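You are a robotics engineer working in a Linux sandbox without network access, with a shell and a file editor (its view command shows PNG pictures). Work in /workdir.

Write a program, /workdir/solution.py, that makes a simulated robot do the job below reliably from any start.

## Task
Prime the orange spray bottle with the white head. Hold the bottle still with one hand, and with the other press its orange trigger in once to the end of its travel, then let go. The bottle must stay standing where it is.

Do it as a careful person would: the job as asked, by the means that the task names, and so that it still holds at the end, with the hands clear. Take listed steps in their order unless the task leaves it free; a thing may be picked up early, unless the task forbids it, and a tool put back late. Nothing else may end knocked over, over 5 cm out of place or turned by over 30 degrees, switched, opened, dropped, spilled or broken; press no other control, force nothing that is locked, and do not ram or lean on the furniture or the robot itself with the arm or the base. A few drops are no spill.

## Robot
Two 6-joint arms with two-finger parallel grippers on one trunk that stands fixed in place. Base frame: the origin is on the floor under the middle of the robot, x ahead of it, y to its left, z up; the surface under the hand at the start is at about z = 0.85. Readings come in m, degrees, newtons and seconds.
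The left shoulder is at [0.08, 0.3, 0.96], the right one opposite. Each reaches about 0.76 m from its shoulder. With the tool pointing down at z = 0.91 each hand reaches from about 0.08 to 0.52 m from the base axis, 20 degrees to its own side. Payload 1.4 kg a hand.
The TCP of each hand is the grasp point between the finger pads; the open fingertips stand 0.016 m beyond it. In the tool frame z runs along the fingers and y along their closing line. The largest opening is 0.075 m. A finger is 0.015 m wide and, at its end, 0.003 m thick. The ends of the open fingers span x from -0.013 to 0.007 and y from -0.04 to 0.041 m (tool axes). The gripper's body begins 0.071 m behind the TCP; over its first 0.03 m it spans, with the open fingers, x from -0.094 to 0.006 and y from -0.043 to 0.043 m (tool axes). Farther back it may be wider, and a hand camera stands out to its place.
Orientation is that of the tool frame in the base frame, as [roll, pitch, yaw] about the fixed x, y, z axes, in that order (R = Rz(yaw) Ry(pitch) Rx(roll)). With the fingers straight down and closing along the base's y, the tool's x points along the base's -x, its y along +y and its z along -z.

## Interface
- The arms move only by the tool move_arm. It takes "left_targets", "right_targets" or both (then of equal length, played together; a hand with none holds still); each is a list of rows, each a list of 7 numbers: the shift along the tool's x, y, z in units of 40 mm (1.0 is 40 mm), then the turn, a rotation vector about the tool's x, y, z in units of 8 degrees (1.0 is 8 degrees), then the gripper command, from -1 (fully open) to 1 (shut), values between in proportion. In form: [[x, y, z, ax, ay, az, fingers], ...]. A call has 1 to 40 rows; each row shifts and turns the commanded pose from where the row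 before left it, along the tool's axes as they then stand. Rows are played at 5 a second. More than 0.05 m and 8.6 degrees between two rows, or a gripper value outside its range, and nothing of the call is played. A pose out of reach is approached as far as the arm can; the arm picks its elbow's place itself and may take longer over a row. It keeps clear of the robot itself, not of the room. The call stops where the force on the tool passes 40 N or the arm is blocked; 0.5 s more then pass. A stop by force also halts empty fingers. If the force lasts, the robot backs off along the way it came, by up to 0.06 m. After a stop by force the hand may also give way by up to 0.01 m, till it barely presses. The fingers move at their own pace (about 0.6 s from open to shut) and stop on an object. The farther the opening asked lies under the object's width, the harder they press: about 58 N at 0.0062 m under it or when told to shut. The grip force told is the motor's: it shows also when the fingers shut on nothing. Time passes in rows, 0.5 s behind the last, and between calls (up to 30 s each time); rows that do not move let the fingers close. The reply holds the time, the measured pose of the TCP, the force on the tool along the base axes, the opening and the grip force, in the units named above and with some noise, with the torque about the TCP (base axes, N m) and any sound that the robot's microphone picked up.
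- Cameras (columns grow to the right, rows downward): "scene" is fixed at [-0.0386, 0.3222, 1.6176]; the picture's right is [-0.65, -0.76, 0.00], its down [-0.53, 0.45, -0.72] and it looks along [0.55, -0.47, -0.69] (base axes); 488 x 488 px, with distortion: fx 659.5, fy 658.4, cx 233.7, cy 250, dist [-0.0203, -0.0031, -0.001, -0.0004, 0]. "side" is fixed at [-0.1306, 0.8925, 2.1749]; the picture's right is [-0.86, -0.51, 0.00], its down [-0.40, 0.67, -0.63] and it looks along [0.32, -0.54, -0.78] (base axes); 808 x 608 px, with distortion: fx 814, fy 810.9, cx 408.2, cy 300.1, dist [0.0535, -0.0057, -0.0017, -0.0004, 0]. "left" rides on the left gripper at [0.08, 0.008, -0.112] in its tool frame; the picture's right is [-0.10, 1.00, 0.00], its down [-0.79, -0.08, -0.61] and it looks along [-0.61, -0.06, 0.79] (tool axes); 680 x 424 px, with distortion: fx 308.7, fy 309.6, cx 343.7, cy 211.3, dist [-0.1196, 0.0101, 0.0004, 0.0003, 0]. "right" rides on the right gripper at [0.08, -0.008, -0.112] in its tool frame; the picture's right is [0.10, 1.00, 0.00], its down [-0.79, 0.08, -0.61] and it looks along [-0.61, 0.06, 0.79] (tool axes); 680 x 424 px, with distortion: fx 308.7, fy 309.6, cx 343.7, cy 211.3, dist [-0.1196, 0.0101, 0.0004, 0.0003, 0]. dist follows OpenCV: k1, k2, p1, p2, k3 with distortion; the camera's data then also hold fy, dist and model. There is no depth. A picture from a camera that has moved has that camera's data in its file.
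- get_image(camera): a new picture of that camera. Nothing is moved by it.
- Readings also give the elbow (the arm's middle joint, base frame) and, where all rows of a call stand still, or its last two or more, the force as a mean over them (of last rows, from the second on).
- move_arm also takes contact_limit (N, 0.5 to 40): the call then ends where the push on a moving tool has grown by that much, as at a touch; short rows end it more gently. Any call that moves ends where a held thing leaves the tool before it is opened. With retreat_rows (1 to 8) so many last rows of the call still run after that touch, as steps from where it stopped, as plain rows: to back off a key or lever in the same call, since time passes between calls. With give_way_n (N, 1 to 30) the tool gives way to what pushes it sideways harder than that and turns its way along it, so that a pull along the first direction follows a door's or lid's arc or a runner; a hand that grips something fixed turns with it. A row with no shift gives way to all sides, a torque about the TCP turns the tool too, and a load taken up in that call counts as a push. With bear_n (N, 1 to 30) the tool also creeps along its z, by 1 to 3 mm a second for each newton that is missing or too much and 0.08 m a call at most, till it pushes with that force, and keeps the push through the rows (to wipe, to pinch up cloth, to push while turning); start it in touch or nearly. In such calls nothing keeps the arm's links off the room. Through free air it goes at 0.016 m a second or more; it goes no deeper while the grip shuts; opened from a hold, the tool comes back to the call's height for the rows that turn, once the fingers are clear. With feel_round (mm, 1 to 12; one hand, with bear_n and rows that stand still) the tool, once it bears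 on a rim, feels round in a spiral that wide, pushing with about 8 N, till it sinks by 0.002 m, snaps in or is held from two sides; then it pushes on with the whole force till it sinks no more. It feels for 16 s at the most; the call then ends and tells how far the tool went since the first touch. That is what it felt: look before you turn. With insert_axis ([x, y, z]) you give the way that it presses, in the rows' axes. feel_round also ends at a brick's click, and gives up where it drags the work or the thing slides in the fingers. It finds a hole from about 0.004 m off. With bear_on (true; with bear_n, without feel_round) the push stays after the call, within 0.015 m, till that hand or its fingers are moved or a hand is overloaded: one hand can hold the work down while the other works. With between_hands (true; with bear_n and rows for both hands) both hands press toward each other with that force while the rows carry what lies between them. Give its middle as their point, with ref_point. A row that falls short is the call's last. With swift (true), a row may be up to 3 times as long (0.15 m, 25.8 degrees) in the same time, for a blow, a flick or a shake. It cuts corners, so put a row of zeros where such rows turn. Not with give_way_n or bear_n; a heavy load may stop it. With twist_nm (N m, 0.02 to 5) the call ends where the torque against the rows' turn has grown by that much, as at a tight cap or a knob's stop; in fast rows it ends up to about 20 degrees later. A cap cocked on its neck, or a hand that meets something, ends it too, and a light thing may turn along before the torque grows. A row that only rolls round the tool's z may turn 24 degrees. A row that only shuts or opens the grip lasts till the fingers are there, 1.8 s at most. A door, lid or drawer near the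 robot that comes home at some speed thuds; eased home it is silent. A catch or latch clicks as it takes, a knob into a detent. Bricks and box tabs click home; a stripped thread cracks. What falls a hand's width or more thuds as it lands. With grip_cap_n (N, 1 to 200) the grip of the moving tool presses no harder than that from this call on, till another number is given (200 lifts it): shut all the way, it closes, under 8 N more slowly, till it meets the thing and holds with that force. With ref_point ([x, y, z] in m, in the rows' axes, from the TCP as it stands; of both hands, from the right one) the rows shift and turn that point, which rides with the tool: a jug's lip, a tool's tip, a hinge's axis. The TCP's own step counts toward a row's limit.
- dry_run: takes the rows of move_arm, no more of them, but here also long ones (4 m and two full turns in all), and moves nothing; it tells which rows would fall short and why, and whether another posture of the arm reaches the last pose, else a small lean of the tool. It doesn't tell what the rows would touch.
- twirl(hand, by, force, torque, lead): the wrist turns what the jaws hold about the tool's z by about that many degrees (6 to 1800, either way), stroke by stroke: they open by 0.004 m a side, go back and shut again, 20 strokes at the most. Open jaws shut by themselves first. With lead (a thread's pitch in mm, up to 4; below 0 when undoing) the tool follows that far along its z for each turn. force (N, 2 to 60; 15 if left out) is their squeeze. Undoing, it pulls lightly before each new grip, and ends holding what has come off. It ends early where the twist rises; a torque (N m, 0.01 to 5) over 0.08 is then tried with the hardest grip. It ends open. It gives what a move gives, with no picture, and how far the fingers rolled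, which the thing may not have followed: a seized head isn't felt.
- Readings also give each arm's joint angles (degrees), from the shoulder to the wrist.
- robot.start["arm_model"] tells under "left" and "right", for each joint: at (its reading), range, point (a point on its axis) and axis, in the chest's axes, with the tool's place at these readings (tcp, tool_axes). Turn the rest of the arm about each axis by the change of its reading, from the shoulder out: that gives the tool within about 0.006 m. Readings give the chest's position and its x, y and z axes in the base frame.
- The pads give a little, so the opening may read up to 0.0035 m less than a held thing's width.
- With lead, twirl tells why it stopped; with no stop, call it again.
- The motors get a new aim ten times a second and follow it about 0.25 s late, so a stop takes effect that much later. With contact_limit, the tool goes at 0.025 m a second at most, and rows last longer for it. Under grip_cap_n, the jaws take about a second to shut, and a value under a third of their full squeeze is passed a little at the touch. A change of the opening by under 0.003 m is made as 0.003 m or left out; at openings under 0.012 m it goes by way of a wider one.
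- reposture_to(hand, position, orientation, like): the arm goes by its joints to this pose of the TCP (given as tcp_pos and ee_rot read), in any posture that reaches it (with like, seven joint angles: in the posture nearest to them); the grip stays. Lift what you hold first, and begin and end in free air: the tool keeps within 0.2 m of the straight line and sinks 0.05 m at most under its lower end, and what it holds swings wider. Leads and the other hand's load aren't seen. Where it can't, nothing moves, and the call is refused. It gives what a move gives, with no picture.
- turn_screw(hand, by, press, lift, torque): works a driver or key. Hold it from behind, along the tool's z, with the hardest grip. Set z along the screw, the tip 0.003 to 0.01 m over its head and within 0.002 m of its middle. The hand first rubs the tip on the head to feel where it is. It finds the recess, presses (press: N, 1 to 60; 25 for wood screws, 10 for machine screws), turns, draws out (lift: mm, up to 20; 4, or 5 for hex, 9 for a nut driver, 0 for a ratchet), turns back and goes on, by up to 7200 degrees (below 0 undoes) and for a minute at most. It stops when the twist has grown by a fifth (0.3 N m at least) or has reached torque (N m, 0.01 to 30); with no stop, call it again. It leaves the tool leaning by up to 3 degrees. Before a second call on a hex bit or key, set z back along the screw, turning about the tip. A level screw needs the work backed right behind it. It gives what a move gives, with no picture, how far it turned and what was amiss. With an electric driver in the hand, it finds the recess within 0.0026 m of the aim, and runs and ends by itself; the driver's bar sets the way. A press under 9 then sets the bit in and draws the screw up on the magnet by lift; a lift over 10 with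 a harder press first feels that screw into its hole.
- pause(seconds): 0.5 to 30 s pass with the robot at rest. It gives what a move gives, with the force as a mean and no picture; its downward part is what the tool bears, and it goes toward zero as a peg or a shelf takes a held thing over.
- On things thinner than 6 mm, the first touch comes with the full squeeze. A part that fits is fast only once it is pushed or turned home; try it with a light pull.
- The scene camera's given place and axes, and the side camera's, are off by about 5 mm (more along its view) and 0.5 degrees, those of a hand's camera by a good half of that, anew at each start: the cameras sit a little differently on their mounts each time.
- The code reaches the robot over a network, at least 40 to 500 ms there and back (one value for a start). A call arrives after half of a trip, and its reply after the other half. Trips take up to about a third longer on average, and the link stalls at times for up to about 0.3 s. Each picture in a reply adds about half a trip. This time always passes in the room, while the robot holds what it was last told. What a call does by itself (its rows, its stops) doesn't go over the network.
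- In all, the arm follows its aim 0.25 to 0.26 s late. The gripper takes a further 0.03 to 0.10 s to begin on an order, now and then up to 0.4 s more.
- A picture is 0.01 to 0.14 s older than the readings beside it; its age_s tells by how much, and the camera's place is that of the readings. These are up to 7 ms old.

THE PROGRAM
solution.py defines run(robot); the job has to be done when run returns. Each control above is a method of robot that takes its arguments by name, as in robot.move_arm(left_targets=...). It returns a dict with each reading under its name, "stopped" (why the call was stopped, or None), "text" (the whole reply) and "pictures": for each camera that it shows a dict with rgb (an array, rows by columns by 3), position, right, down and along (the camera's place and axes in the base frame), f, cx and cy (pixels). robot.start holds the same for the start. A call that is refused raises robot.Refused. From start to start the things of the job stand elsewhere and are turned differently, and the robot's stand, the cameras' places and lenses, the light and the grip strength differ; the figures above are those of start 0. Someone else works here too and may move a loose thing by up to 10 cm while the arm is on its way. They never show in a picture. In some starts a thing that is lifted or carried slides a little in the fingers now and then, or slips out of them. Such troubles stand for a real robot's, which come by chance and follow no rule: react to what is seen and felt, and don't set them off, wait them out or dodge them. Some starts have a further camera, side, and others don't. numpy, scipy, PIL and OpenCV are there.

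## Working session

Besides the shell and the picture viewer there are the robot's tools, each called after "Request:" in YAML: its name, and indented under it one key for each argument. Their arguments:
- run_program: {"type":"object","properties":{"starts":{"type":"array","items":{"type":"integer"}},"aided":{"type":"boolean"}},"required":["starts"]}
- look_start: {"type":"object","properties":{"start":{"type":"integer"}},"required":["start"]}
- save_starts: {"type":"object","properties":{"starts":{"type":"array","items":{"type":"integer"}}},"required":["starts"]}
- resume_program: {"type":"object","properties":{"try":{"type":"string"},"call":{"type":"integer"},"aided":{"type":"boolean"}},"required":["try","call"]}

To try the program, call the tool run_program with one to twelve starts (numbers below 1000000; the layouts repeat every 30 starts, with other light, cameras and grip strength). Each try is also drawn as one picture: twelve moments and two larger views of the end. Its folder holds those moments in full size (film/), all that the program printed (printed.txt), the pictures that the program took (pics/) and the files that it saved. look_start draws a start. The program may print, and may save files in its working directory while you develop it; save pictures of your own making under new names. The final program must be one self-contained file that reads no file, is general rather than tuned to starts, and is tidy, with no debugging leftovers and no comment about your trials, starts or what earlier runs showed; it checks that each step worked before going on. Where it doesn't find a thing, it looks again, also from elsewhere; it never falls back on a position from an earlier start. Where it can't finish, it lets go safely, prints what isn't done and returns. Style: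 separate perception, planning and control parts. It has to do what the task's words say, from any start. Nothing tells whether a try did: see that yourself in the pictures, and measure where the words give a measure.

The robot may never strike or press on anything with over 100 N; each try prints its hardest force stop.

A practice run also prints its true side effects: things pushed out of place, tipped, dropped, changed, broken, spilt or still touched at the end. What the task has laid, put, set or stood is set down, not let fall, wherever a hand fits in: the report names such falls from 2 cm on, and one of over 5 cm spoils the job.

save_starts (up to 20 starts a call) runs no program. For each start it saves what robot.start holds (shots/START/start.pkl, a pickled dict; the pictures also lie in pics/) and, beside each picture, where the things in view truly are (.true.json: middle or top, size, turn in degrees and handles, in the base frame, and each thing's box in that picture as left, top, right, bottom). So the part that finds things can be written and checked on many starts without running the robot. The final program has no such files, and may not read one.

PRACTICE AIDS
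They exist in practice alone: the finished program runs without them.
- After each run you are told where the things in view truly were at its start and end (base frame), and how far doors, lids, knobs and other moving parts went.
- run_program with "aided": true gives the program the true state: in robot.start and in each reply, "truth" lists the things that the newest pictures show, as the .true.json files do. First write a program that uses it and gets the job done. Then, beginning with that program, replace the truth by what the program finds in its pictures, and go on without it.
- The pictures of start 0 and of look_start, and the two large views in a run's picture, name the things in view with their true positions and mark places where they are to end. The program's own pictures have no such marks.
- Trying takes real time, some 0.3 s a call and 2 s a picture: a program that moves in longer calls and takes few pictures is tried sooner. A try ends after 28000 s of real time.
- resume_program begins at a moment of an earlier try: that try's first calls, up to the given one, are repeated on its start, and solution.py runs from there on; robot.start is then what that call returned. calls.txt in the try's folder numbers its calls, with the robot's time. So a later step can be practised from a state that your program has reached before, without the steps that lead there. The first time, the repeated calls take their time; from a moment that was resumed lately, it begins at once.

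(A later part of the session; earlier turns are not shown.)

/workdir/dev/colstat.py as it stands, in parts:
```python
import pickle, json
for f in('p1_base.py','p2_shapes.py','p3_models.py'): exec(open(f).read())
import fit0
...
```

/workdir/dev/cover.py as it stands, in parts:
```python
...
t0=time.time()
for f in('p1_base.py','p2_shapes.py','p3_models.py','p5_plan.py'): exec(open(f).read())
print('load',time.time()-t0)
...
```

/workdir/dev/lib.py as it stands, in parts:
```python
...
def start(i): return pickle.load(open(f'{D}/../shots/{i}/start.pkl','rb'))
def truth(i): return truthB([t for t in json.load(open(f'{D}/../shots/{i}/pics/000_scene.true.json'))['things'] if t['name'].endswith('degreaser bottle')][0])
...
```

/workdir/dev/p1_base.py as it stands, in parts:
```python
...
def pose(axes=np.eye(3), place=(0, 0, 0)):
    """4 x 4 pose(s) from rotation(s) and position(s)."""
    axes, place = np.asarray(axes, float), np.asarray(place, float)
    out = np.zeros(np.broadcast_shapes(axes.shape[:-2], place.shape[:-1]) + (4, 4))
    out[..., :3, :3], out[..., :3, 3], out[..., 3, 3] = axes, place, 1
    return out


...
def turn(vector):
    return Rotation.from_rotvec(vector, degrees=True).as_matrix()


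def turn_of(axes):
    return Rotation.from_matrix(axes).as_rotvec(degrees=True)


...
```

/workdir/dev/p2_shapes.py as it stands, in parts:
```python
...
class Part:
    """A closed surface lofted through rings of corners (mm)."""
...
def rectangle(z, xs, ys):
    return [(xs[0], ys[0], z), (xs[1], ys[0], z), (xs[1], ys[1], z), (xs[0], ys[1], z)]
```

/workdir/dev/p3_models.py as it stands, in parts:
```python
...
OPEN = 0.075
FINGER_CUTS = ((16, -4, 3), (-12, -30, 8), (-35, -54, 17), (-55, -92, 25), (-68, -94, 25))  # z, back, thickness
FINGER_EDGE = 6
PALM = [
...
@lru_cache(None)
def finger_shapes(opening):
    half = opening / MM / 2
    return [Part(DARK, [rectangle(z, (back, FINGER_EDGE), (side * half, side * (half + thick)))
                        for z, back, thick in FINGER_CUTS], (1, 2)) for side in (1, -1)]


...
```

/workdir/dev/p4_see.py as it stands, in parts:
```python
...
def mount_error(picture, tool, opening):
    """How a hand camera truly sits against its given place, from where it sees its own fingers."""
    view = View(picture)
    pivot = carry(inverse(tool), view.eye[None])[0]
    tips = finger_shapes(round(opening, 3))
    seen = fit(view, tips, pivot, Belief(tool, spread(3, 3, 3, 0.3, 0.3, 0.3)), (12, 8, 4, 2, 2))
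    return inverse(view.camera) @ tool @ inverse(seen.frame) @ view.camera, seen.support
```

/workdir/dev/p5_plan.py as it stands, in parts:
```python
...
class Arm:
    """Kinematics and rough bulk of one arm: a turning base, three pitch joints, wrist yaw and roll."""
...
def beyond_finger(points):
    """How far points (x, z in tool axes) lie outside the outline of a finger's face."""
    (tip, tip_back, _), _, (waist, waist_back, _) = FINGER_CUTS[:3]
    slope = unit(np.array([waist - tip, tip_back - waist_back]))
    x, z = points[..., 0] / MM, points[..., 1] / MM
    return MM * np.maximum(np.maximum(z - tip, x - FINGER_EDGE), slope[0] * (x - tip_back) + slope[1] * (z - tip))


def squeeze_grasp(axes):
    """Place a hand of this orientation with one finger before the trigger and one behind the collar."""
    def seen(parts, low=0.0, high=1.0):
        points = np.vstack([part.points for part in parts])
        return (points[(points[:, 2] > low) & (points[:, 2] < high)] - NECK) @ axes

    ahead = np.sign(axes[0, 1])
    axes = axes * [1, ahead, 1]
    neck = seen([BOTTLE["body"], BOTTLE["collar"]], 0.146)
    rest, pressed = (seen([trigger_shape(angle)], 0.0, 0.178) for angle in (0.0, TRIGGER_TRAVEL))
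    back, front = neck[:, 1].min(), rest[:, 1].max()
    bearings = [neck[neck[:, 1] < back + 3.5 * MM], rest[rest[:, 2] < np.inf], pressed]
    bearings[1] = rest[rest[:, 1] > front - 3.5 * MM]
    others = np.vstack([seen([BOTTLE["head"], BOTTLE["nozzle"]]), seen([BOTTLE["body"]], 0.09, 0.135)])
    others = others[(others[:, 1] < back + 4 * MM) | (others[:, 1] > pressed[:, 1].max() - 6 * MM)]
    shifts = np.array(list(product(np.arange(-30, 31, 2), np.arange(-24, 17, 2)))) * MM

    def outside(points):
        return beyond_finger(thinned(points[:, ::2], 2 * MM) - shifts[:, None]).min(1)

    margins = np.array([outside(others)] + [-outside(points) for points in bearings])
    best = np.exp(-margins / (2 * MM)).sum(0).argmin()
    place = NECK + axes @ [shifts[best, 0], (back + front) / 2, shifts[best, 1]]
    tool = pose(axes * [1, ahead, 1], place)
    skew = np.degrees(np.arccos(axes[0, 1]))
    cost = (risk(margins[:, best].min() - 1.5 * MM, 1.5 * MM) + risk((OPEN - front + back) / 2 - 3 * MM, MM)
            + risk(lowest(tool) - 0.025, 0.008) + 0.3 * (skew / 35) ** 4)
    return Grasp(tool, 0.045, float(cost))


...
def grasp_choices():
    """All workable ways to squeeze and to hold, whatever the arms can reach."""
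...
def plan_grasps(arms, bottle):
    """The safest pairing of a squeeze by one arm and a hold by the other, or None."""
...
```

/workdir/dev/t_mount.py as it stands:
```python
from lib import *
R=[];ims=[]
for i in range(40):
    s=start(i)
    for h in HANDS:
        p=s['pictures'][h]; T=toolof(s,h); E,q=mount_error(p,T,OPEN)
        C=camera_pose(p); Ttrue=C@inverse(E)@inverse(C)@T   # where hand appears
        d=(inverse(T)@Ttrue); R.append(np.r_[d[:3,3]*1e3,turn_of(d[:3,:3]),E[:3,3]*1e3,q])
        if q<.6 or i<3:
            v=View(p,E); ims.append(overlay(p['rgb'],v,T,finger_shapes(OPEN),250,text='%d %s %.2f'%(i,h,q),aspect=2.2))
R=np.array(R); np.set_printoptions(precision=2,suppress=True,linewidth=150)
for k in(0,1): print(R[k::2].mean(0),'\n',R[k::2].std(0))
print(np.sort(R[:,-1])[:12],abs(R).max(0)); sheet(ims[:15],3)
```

View /workdir/dev/m1.png

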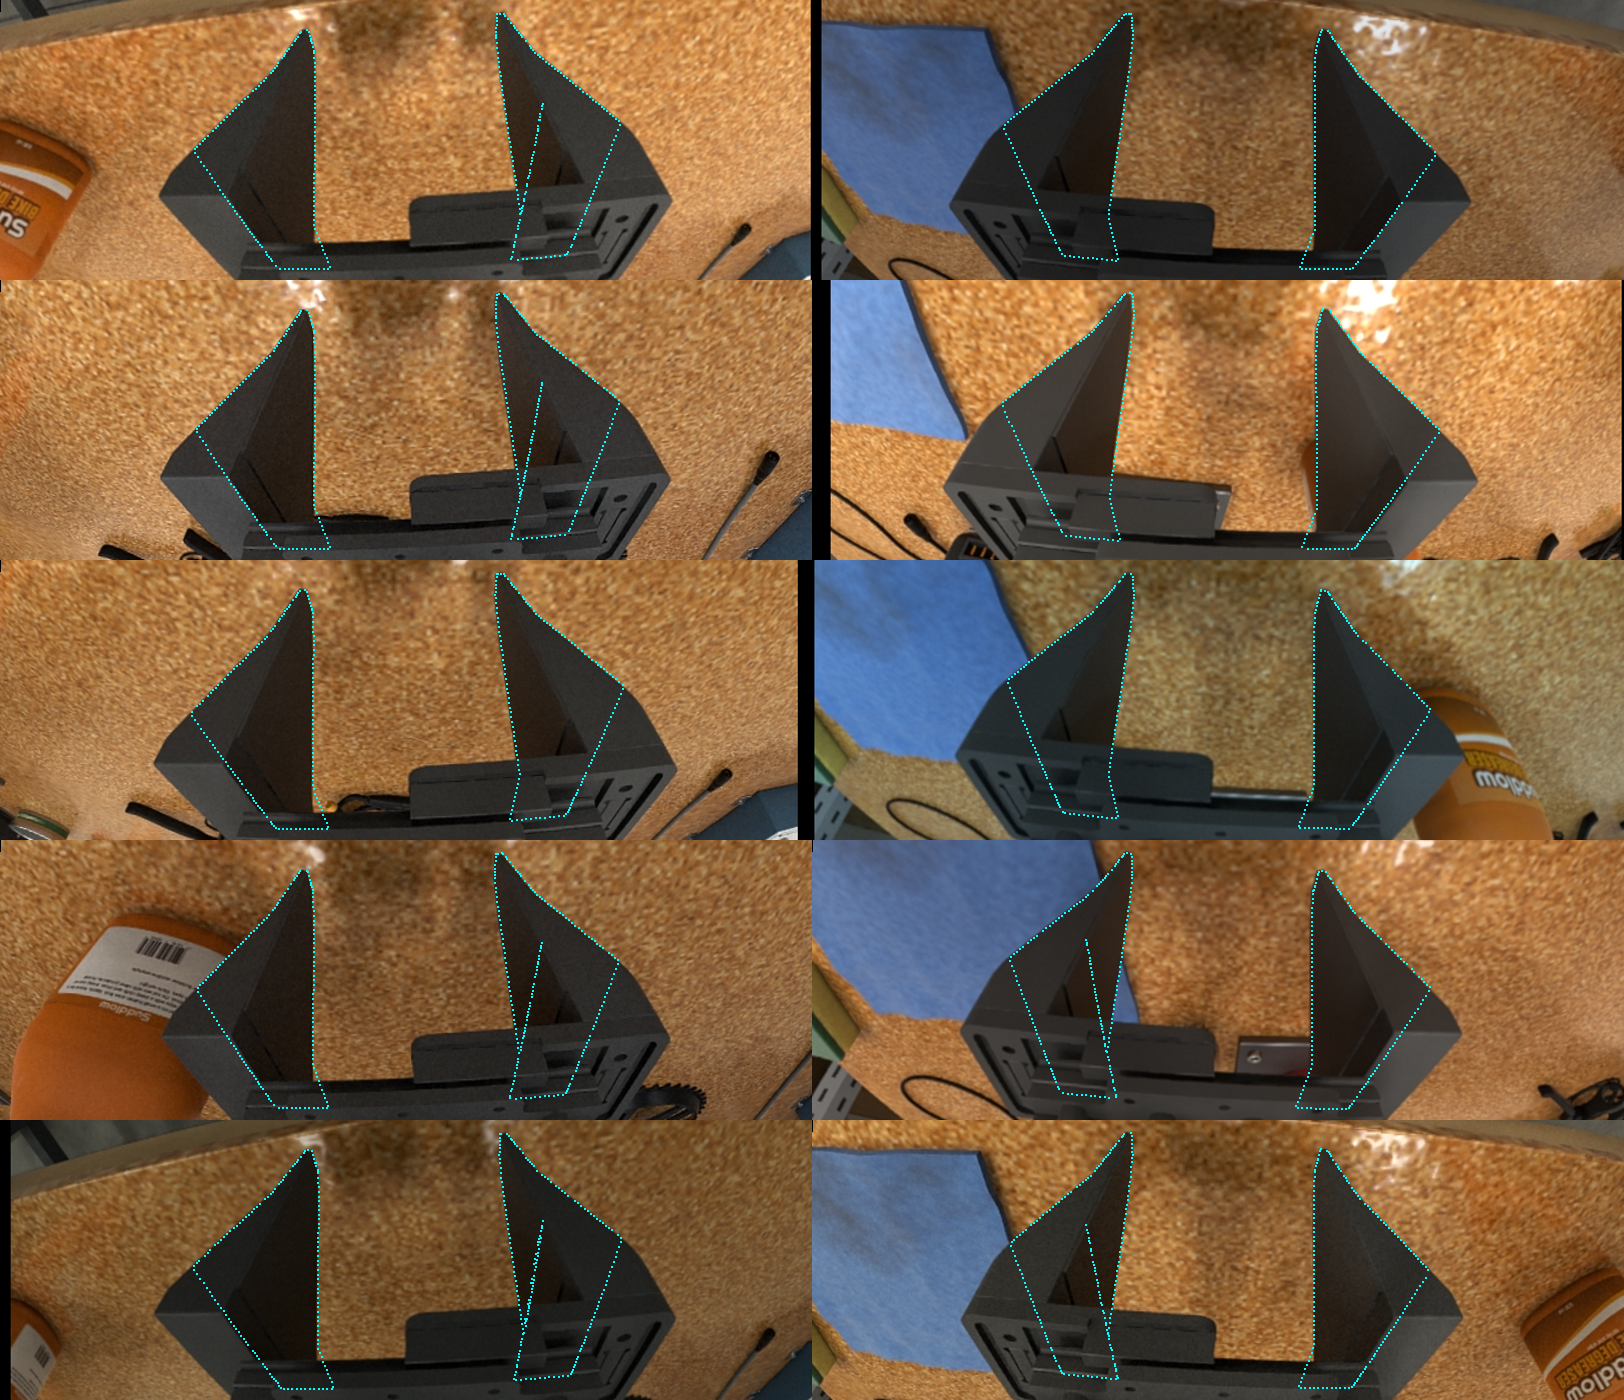

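```bash
cd /workdir/dev; python - <<'E'
s=open('p3_models.py').read()
s=s.replace("""FINGER_CUTS = ((16, -4, 3), (-12, -30, 8), (-35, -54, 17), (-55, -92, 25), (-68, -94, 25))  # z, back, thickness
""","""FINGER_CUTS = (  # z, x of the slanted back, y of the inner and the outer face from the pad
    (16, -4, 0, 2.7), (8, -13, 0.2, 3.9), (-12, -30, 1, 7.7), (-35, -54, 3.2, 17.4), (-55, -92, 3, 25), (-68, -94, 3, 25))
""")
s=s.replace("""def finger_shapes(opening):
    half = opening / MM / 2
    return [Part(DARK, [rectangle(z, (back, FINGER_EDGE), (side * half, side * (half + thick)))
                        for z, back, thick in FINGER_CUTS], (1, 2)) for side in (1, -1)]
""","""def finger_shapes(opening, cuts=FINGER_CUTS, step=4.0):
    half = opening / MM / 2
    return [Part(DARK, [rectangle(z, (back, FINGER_EDGE), (side * (half + inner), side * (half + outer)))
                        for z, back, inner, outer in cuts], range(2, len(cuts) - 1), step) for side in (1, -1)]
""")
open('p3_models.py','w').write(s)
s=open('p4_see.py').read()
s=s.replace("tips = finger_shapes(round(opening, 3))","tips = finger_shapes(round(opening, 3), FINGER_CUTS[:4], 2.0)").replace("(12, 8, 4, 2, 2))","(16, 12, 8, 4, 2, 2))")
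open('p4_see.py','w').write(s)
s=open('p5_plan.py').read()
s=s.replace("(tip, tip_back, _), _, (waist, waist_back, _) = FINGER_CUTS[:3]","(tip, tip_back, *_), (waist, waist_back, *_) = FINGER_CUTS[0], FINGER_CUTS[3]")
s=s.replace("""    bearings = [neck[neck[:, 1] < back + 3.5 * MM], rest[rest[:, 2] < np.inf], pressed]
    bearings[1] = rest[rest[:, 1] > front - 3.5 * MM]
""","""    bearings = [neck[neck[:, 1] < back + 3.5 * MM], rest[rest[:, 1] > front - 3.5 * MM], pressed]
""")
open('p5_plan.py','w').write(s)
E
python t_mount.py; python - <<'E'
import pickle
for n,c,r in pickle.load(open('/workdir/runs/006_start0/log.pkl','rb')):
    if 'heard' in r['text']: print(r.keys()); print(r['text'])
E
cat > t_cover.py <<'E'
from lib import *
s=start(0); arms={h:Arm(s,h) for h in HANDS}
t0=time.time(); grasp_choices(); print(time.time()-t0)
for x in (.42,.48,.54,.60,.66,.70):
    for y in (0,.1,.2,.3):
        o=''
        for hd in range(0,360,15):
            P=plan_grasps(arms,pose(turn([0,0,hd]),(x,y,.85))); o+=' X' if P is None else ' %d'%min(9,int(P.cost*10))
        print(x,y,o,flush=True)
E
timeout 570 python t_cover.py
```

```text
[ 0.06 -0.33 -1.92  0.02 -0.03  0.02  0.27 -1.07  1.54  0.57] 
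 [2.41 1.84 2.88 0.08 0.05 0.06 1.75 1.68 3.3  0.05]
[-0.84  0.02 -0.55  0.04 -0.03 -0.02  0.01 -0.93 -0.08  0.57] 
 [2.79 2.04 3.21 0.1  0.06 0.07 1.93 1.81 3.78 0.04]
[0.42 0.46 0.46 0.49 0.5  0.51 0.51 0.51 0.52 0.52 0.53 0.53] [7.56 4.76 8.17 0.25 0.16 0.19 4.84 5.45 9.51 0.67]
dict_keys(['stopped', 'text', 't', 'left_tcp_pos', 'left_ee_rot', 'left_contact_force', 'left_mean force', 'left_torque', 'left_opening', 'left_finger_force', 'left_joint angles', 'left_elbow', 'right_tcp_pos', 'right_ee_rot', 'right_contact_force', 'right_mean force', 'right_torque', 'right_opening', 'right_finger_force', 'right_joint angles', 'right_elbow', "left joints allow a turn about the tool's z of", 'chest position', 'chest axes', 'heard', 'truth', 'pictures'])
t: 42.1
left_tcp_pos: [0.4757, 0.0492, 1.0023]
left_ee_rot: [-120.7, 89.2, -167.9]
left_contact_force: [-1.9, 1.2, -0.3]
left_mean force: [-2.57, 1.32, 0.19]
left_torque: [-0.2, -0.02, -0.09]
left_opening: 0.05
left_finger_force: 27.8
left_joint angles: [23.0, 10.9, 0.0, 135.5, -56.0, 65.8, 0.5]
left_elbow: [0.124, 0.2729, 1.2189]
right_tcp_pos: [0.4705, 0.0371, 1.0515]
right_ee_rot: [180.0, 50.3, -126.8]
right_contact_force: [0.1, -1.1, 0.5]
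right_mean force: [0.11, -0.5, 0.77]
right_torque: [0.03, 0.08, 0.13]
right_opening: 0.0326
right_finger_force: 28.2
right_joint angles: [36.2, 24.6, 0.0, 70.1, 36.3, 77.0, -11.0]
right_elbow: [0.1651, -0.2229, 1.2]
left joints allow a turn about the tool's z of: [110.0, -110.0]
chest position: [-0.0001, 0.0, 0.9599]
chest axes: [[1.0, 0.0, 0.0], [0.0, 1.0, 0.0], [0.0, 0.0, 1.0]]
heard: click
18.400818347930908
0.42 0  0 0 0 0 0 0 0 0 0 0 0 0 1 0 0 0 0 0 0 0 0 0 0 0
0.42 0.1  0 0 1 0 0 1 1 1 0 0 0 0 0 1 1 1 1 1 0 0 0 0 0 0
0.42 0.2  0 0 0 1 0 1 1 1 0 0 0 0 0 0 1 1 2 2 2 0 0 0 0 0
0.42 0.3  1 1 1 0 1 1 1 4 1 0 0 0 0 0 0 1 2 3 4 6 0 0 0 0
0.48 0  1 1 0 0 0 0 0 1 1 0 0 0 1 0 0 0 1 1 1 0 0 0 0 0
0.48 0.1  0 0 1 0 0 0 1 1 0 0 0 0 0 1 1 1 1 1 1 0 0 0 0 0
0.48 0.2  0 0 1 1 1 1 1 1 0 0 0 0 0 0 1 1 1 1 1 0 0 0 0 0
0.48 0.3  2 9 1 1 1 1 4 9 1 1 0 0 1 1 1 2 1 2 5 5 0 0 0 1
0.54 0  1 1 0 0 0 0 1 1 1 1 1 1 2 1 1 1 1 1 1 1 0 0 0 1
0.54 0.1  1 1 1 0 0 1 1 1 1 0 0 0 0 1 1 1 1 1 1 1 0 0 0 0
0.54 0.2  1 1 1 1 1 1 2 1 1 0 0 0 0 1 2 1 1 1 2 1 0 0 0 0
0.54 0.3  X X 9 4 5 X X X 7 3 2 3 3 6 5 3 3 8 X 6 2 2 3 9
0.6 0  2 1 1 0 1 1 2 1 1 1 1 1 1 1 1 1 1 1 2 1 1 1 1 1
0.6 0.1  1 1 1 1 1 1 3 1 1 1 0 0 1 2 1 1 1 1 3 1 1 0 0 1
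0.6 0.2  X 4 2 1 1 4 X 3 1 1 0 1 2 2 2 1 1 3 X 1 1 1 1 2
0.6 0.3  X X X X X X X X X X X X X X X X X X X X X X X X
0.66 0  6 1 1 1 1 1 X 1 1 1 1 1 3 1 1 1 1 1 X 1 1 1 1 1
0.66 0.1  6 2 1 1 1 5 8 1 1 1 1 1 4 1 1 1 1 4 7 1 1 1 1 3
0.66 0.2  X X X X X X X X 9 8 9 9 9 X 6 4 9 X X 8 8 9 X X
0.66 0.3  X X X X X X X X X X X X X X X X X X X X X X X X
0.7 0  X 5 1 1 1 9 X 6 1 1 1 2 9 2 1 1 1 6 X 9 1 1 1 5
0.7 0.1  X 6 2 2 8 X X 4 1 1 2 7 9 3 1 1 4 X X 4 1 2 5 X
0.7 0.2  X X X X X X X X X X X X X X X X X X X X X X X X
0.7 0.3  X X X X X X X X X X X X X X X X X X X X X X X X
```

```bash
cd /workdir/dev; python - <<'E'
from lib import *
L=[]
for i in range(30):
    B=truth(i); c=B[:3,3]+B[:3,0]*.0095; L.append((round(np.hypot(c[0]-.08,abs(c[1])+.3),3),i,c[:2].round(3).tolist(),round(turn_of(B[:3,:3])[2]),round(np.hypot(*c[:2]),3),round(np.degrees(np.arctan2(c[1],c[0])))))
for l in sorted(L): print(l)
E
```

```text
(np.float64(0.488), 6, [0.45, 0.018], 125, np.float64(0.45), 2)
(np.float64(0.516), 26, [0.467, 0.042], 20, np.float64(0.469), 5)
(np.float64(0.517), 23, [0.452, 0.059], -97, np.float64(0.456), 7)
(np.float64(0.523), 0, [0.475, 0.043], 53, np.float64(0.477), 5)
(np.float64(0.523), 7, [0.506, -0.003], -125, np.float64(0.506), 0)
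(np.float64(0.524), 8, [0.464, 0.056], 48, np.float64(0.467), 7)
(np.float64(0.537), 4, [0.495, -0.041], 153, np.float64(0.497), -5)
(np.float64(0.537), 22, [0.455, 0.084], -159, np.float64(0.463), 10)
(np.float64(0.561), 16, [0.526, 0.041], -124, np.float64(0.528), 4)
(np.float64(0.565), 25, [0.558, -0.001], -146, np.float64(0.558), 0)
(np.float64(0.576), 18, [0.457, 0.135], -49, np.float64(0.477), 16)
(np.float64(0.582), 19, [0.554, 0.037], 17, np.float64(0.555), 4)
(np.float64(0.587), 3, [0.441, 0.163], -118, np.float64(0.47), 20)
(np.float64(0.59), 27, [0.462, 0.149], -129, np.float64(0.485), 18)
(np.float64(0.594), 5, [0.434, 0.177], 137, np.float64(0.469), 22)
(np.float64(0.594), 21, [0.44, 0.173], -23, np.float64(0.473), 21)
(np.float64(0.606), 12, [0.435, 0.191], 119, np.float64(0.475), 24)
(np.float64(0.614), 2, [0.495, -0.153], 66, np.float64(0.518), -17)
(np.float64(0.626), 9, [0.521, 0.144], 136, np.float64(0.541), 15)
(np.float64(0.626), 10, [0.609, 0.034], -111, np.float64(0.61), 3)
(np.float64(0.629), 15, [0.58, 0.082], 131, np.float64(0.586), 8)
(np.float64(0.651), 11, [0.622, -0.061], -90, np.float64(0.625), -6)
(np.float64(0.656), 17, [0.486, 0.215], 125, np.float64(0.531), 24)
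(np.float64(0.66), 13, [0.575, 0.137], -128, np.float64(0.591), 13)
(np.float64(0.666), 28, [0.577, -0.143], 22, np.float64(0.594), -14)
(np.float64(0.667), 1, [0.522, -0.199], 35, np.float64(0.559), -21)
(np.float64(0.693), 20, [0.5, -0.251], 164, np.float64(0.559), -27)
(np.float64(0.729), 14, [0.621, 0.189], 59, np.float64(0.649), 17)
(np.float64(0.733), 29, [0.576, 0.24], 147, np.float64(0.624), 23)
(np.float64(0.735), 24, [0.56, 0.257], -131, np.float64(0.616), 25)
```

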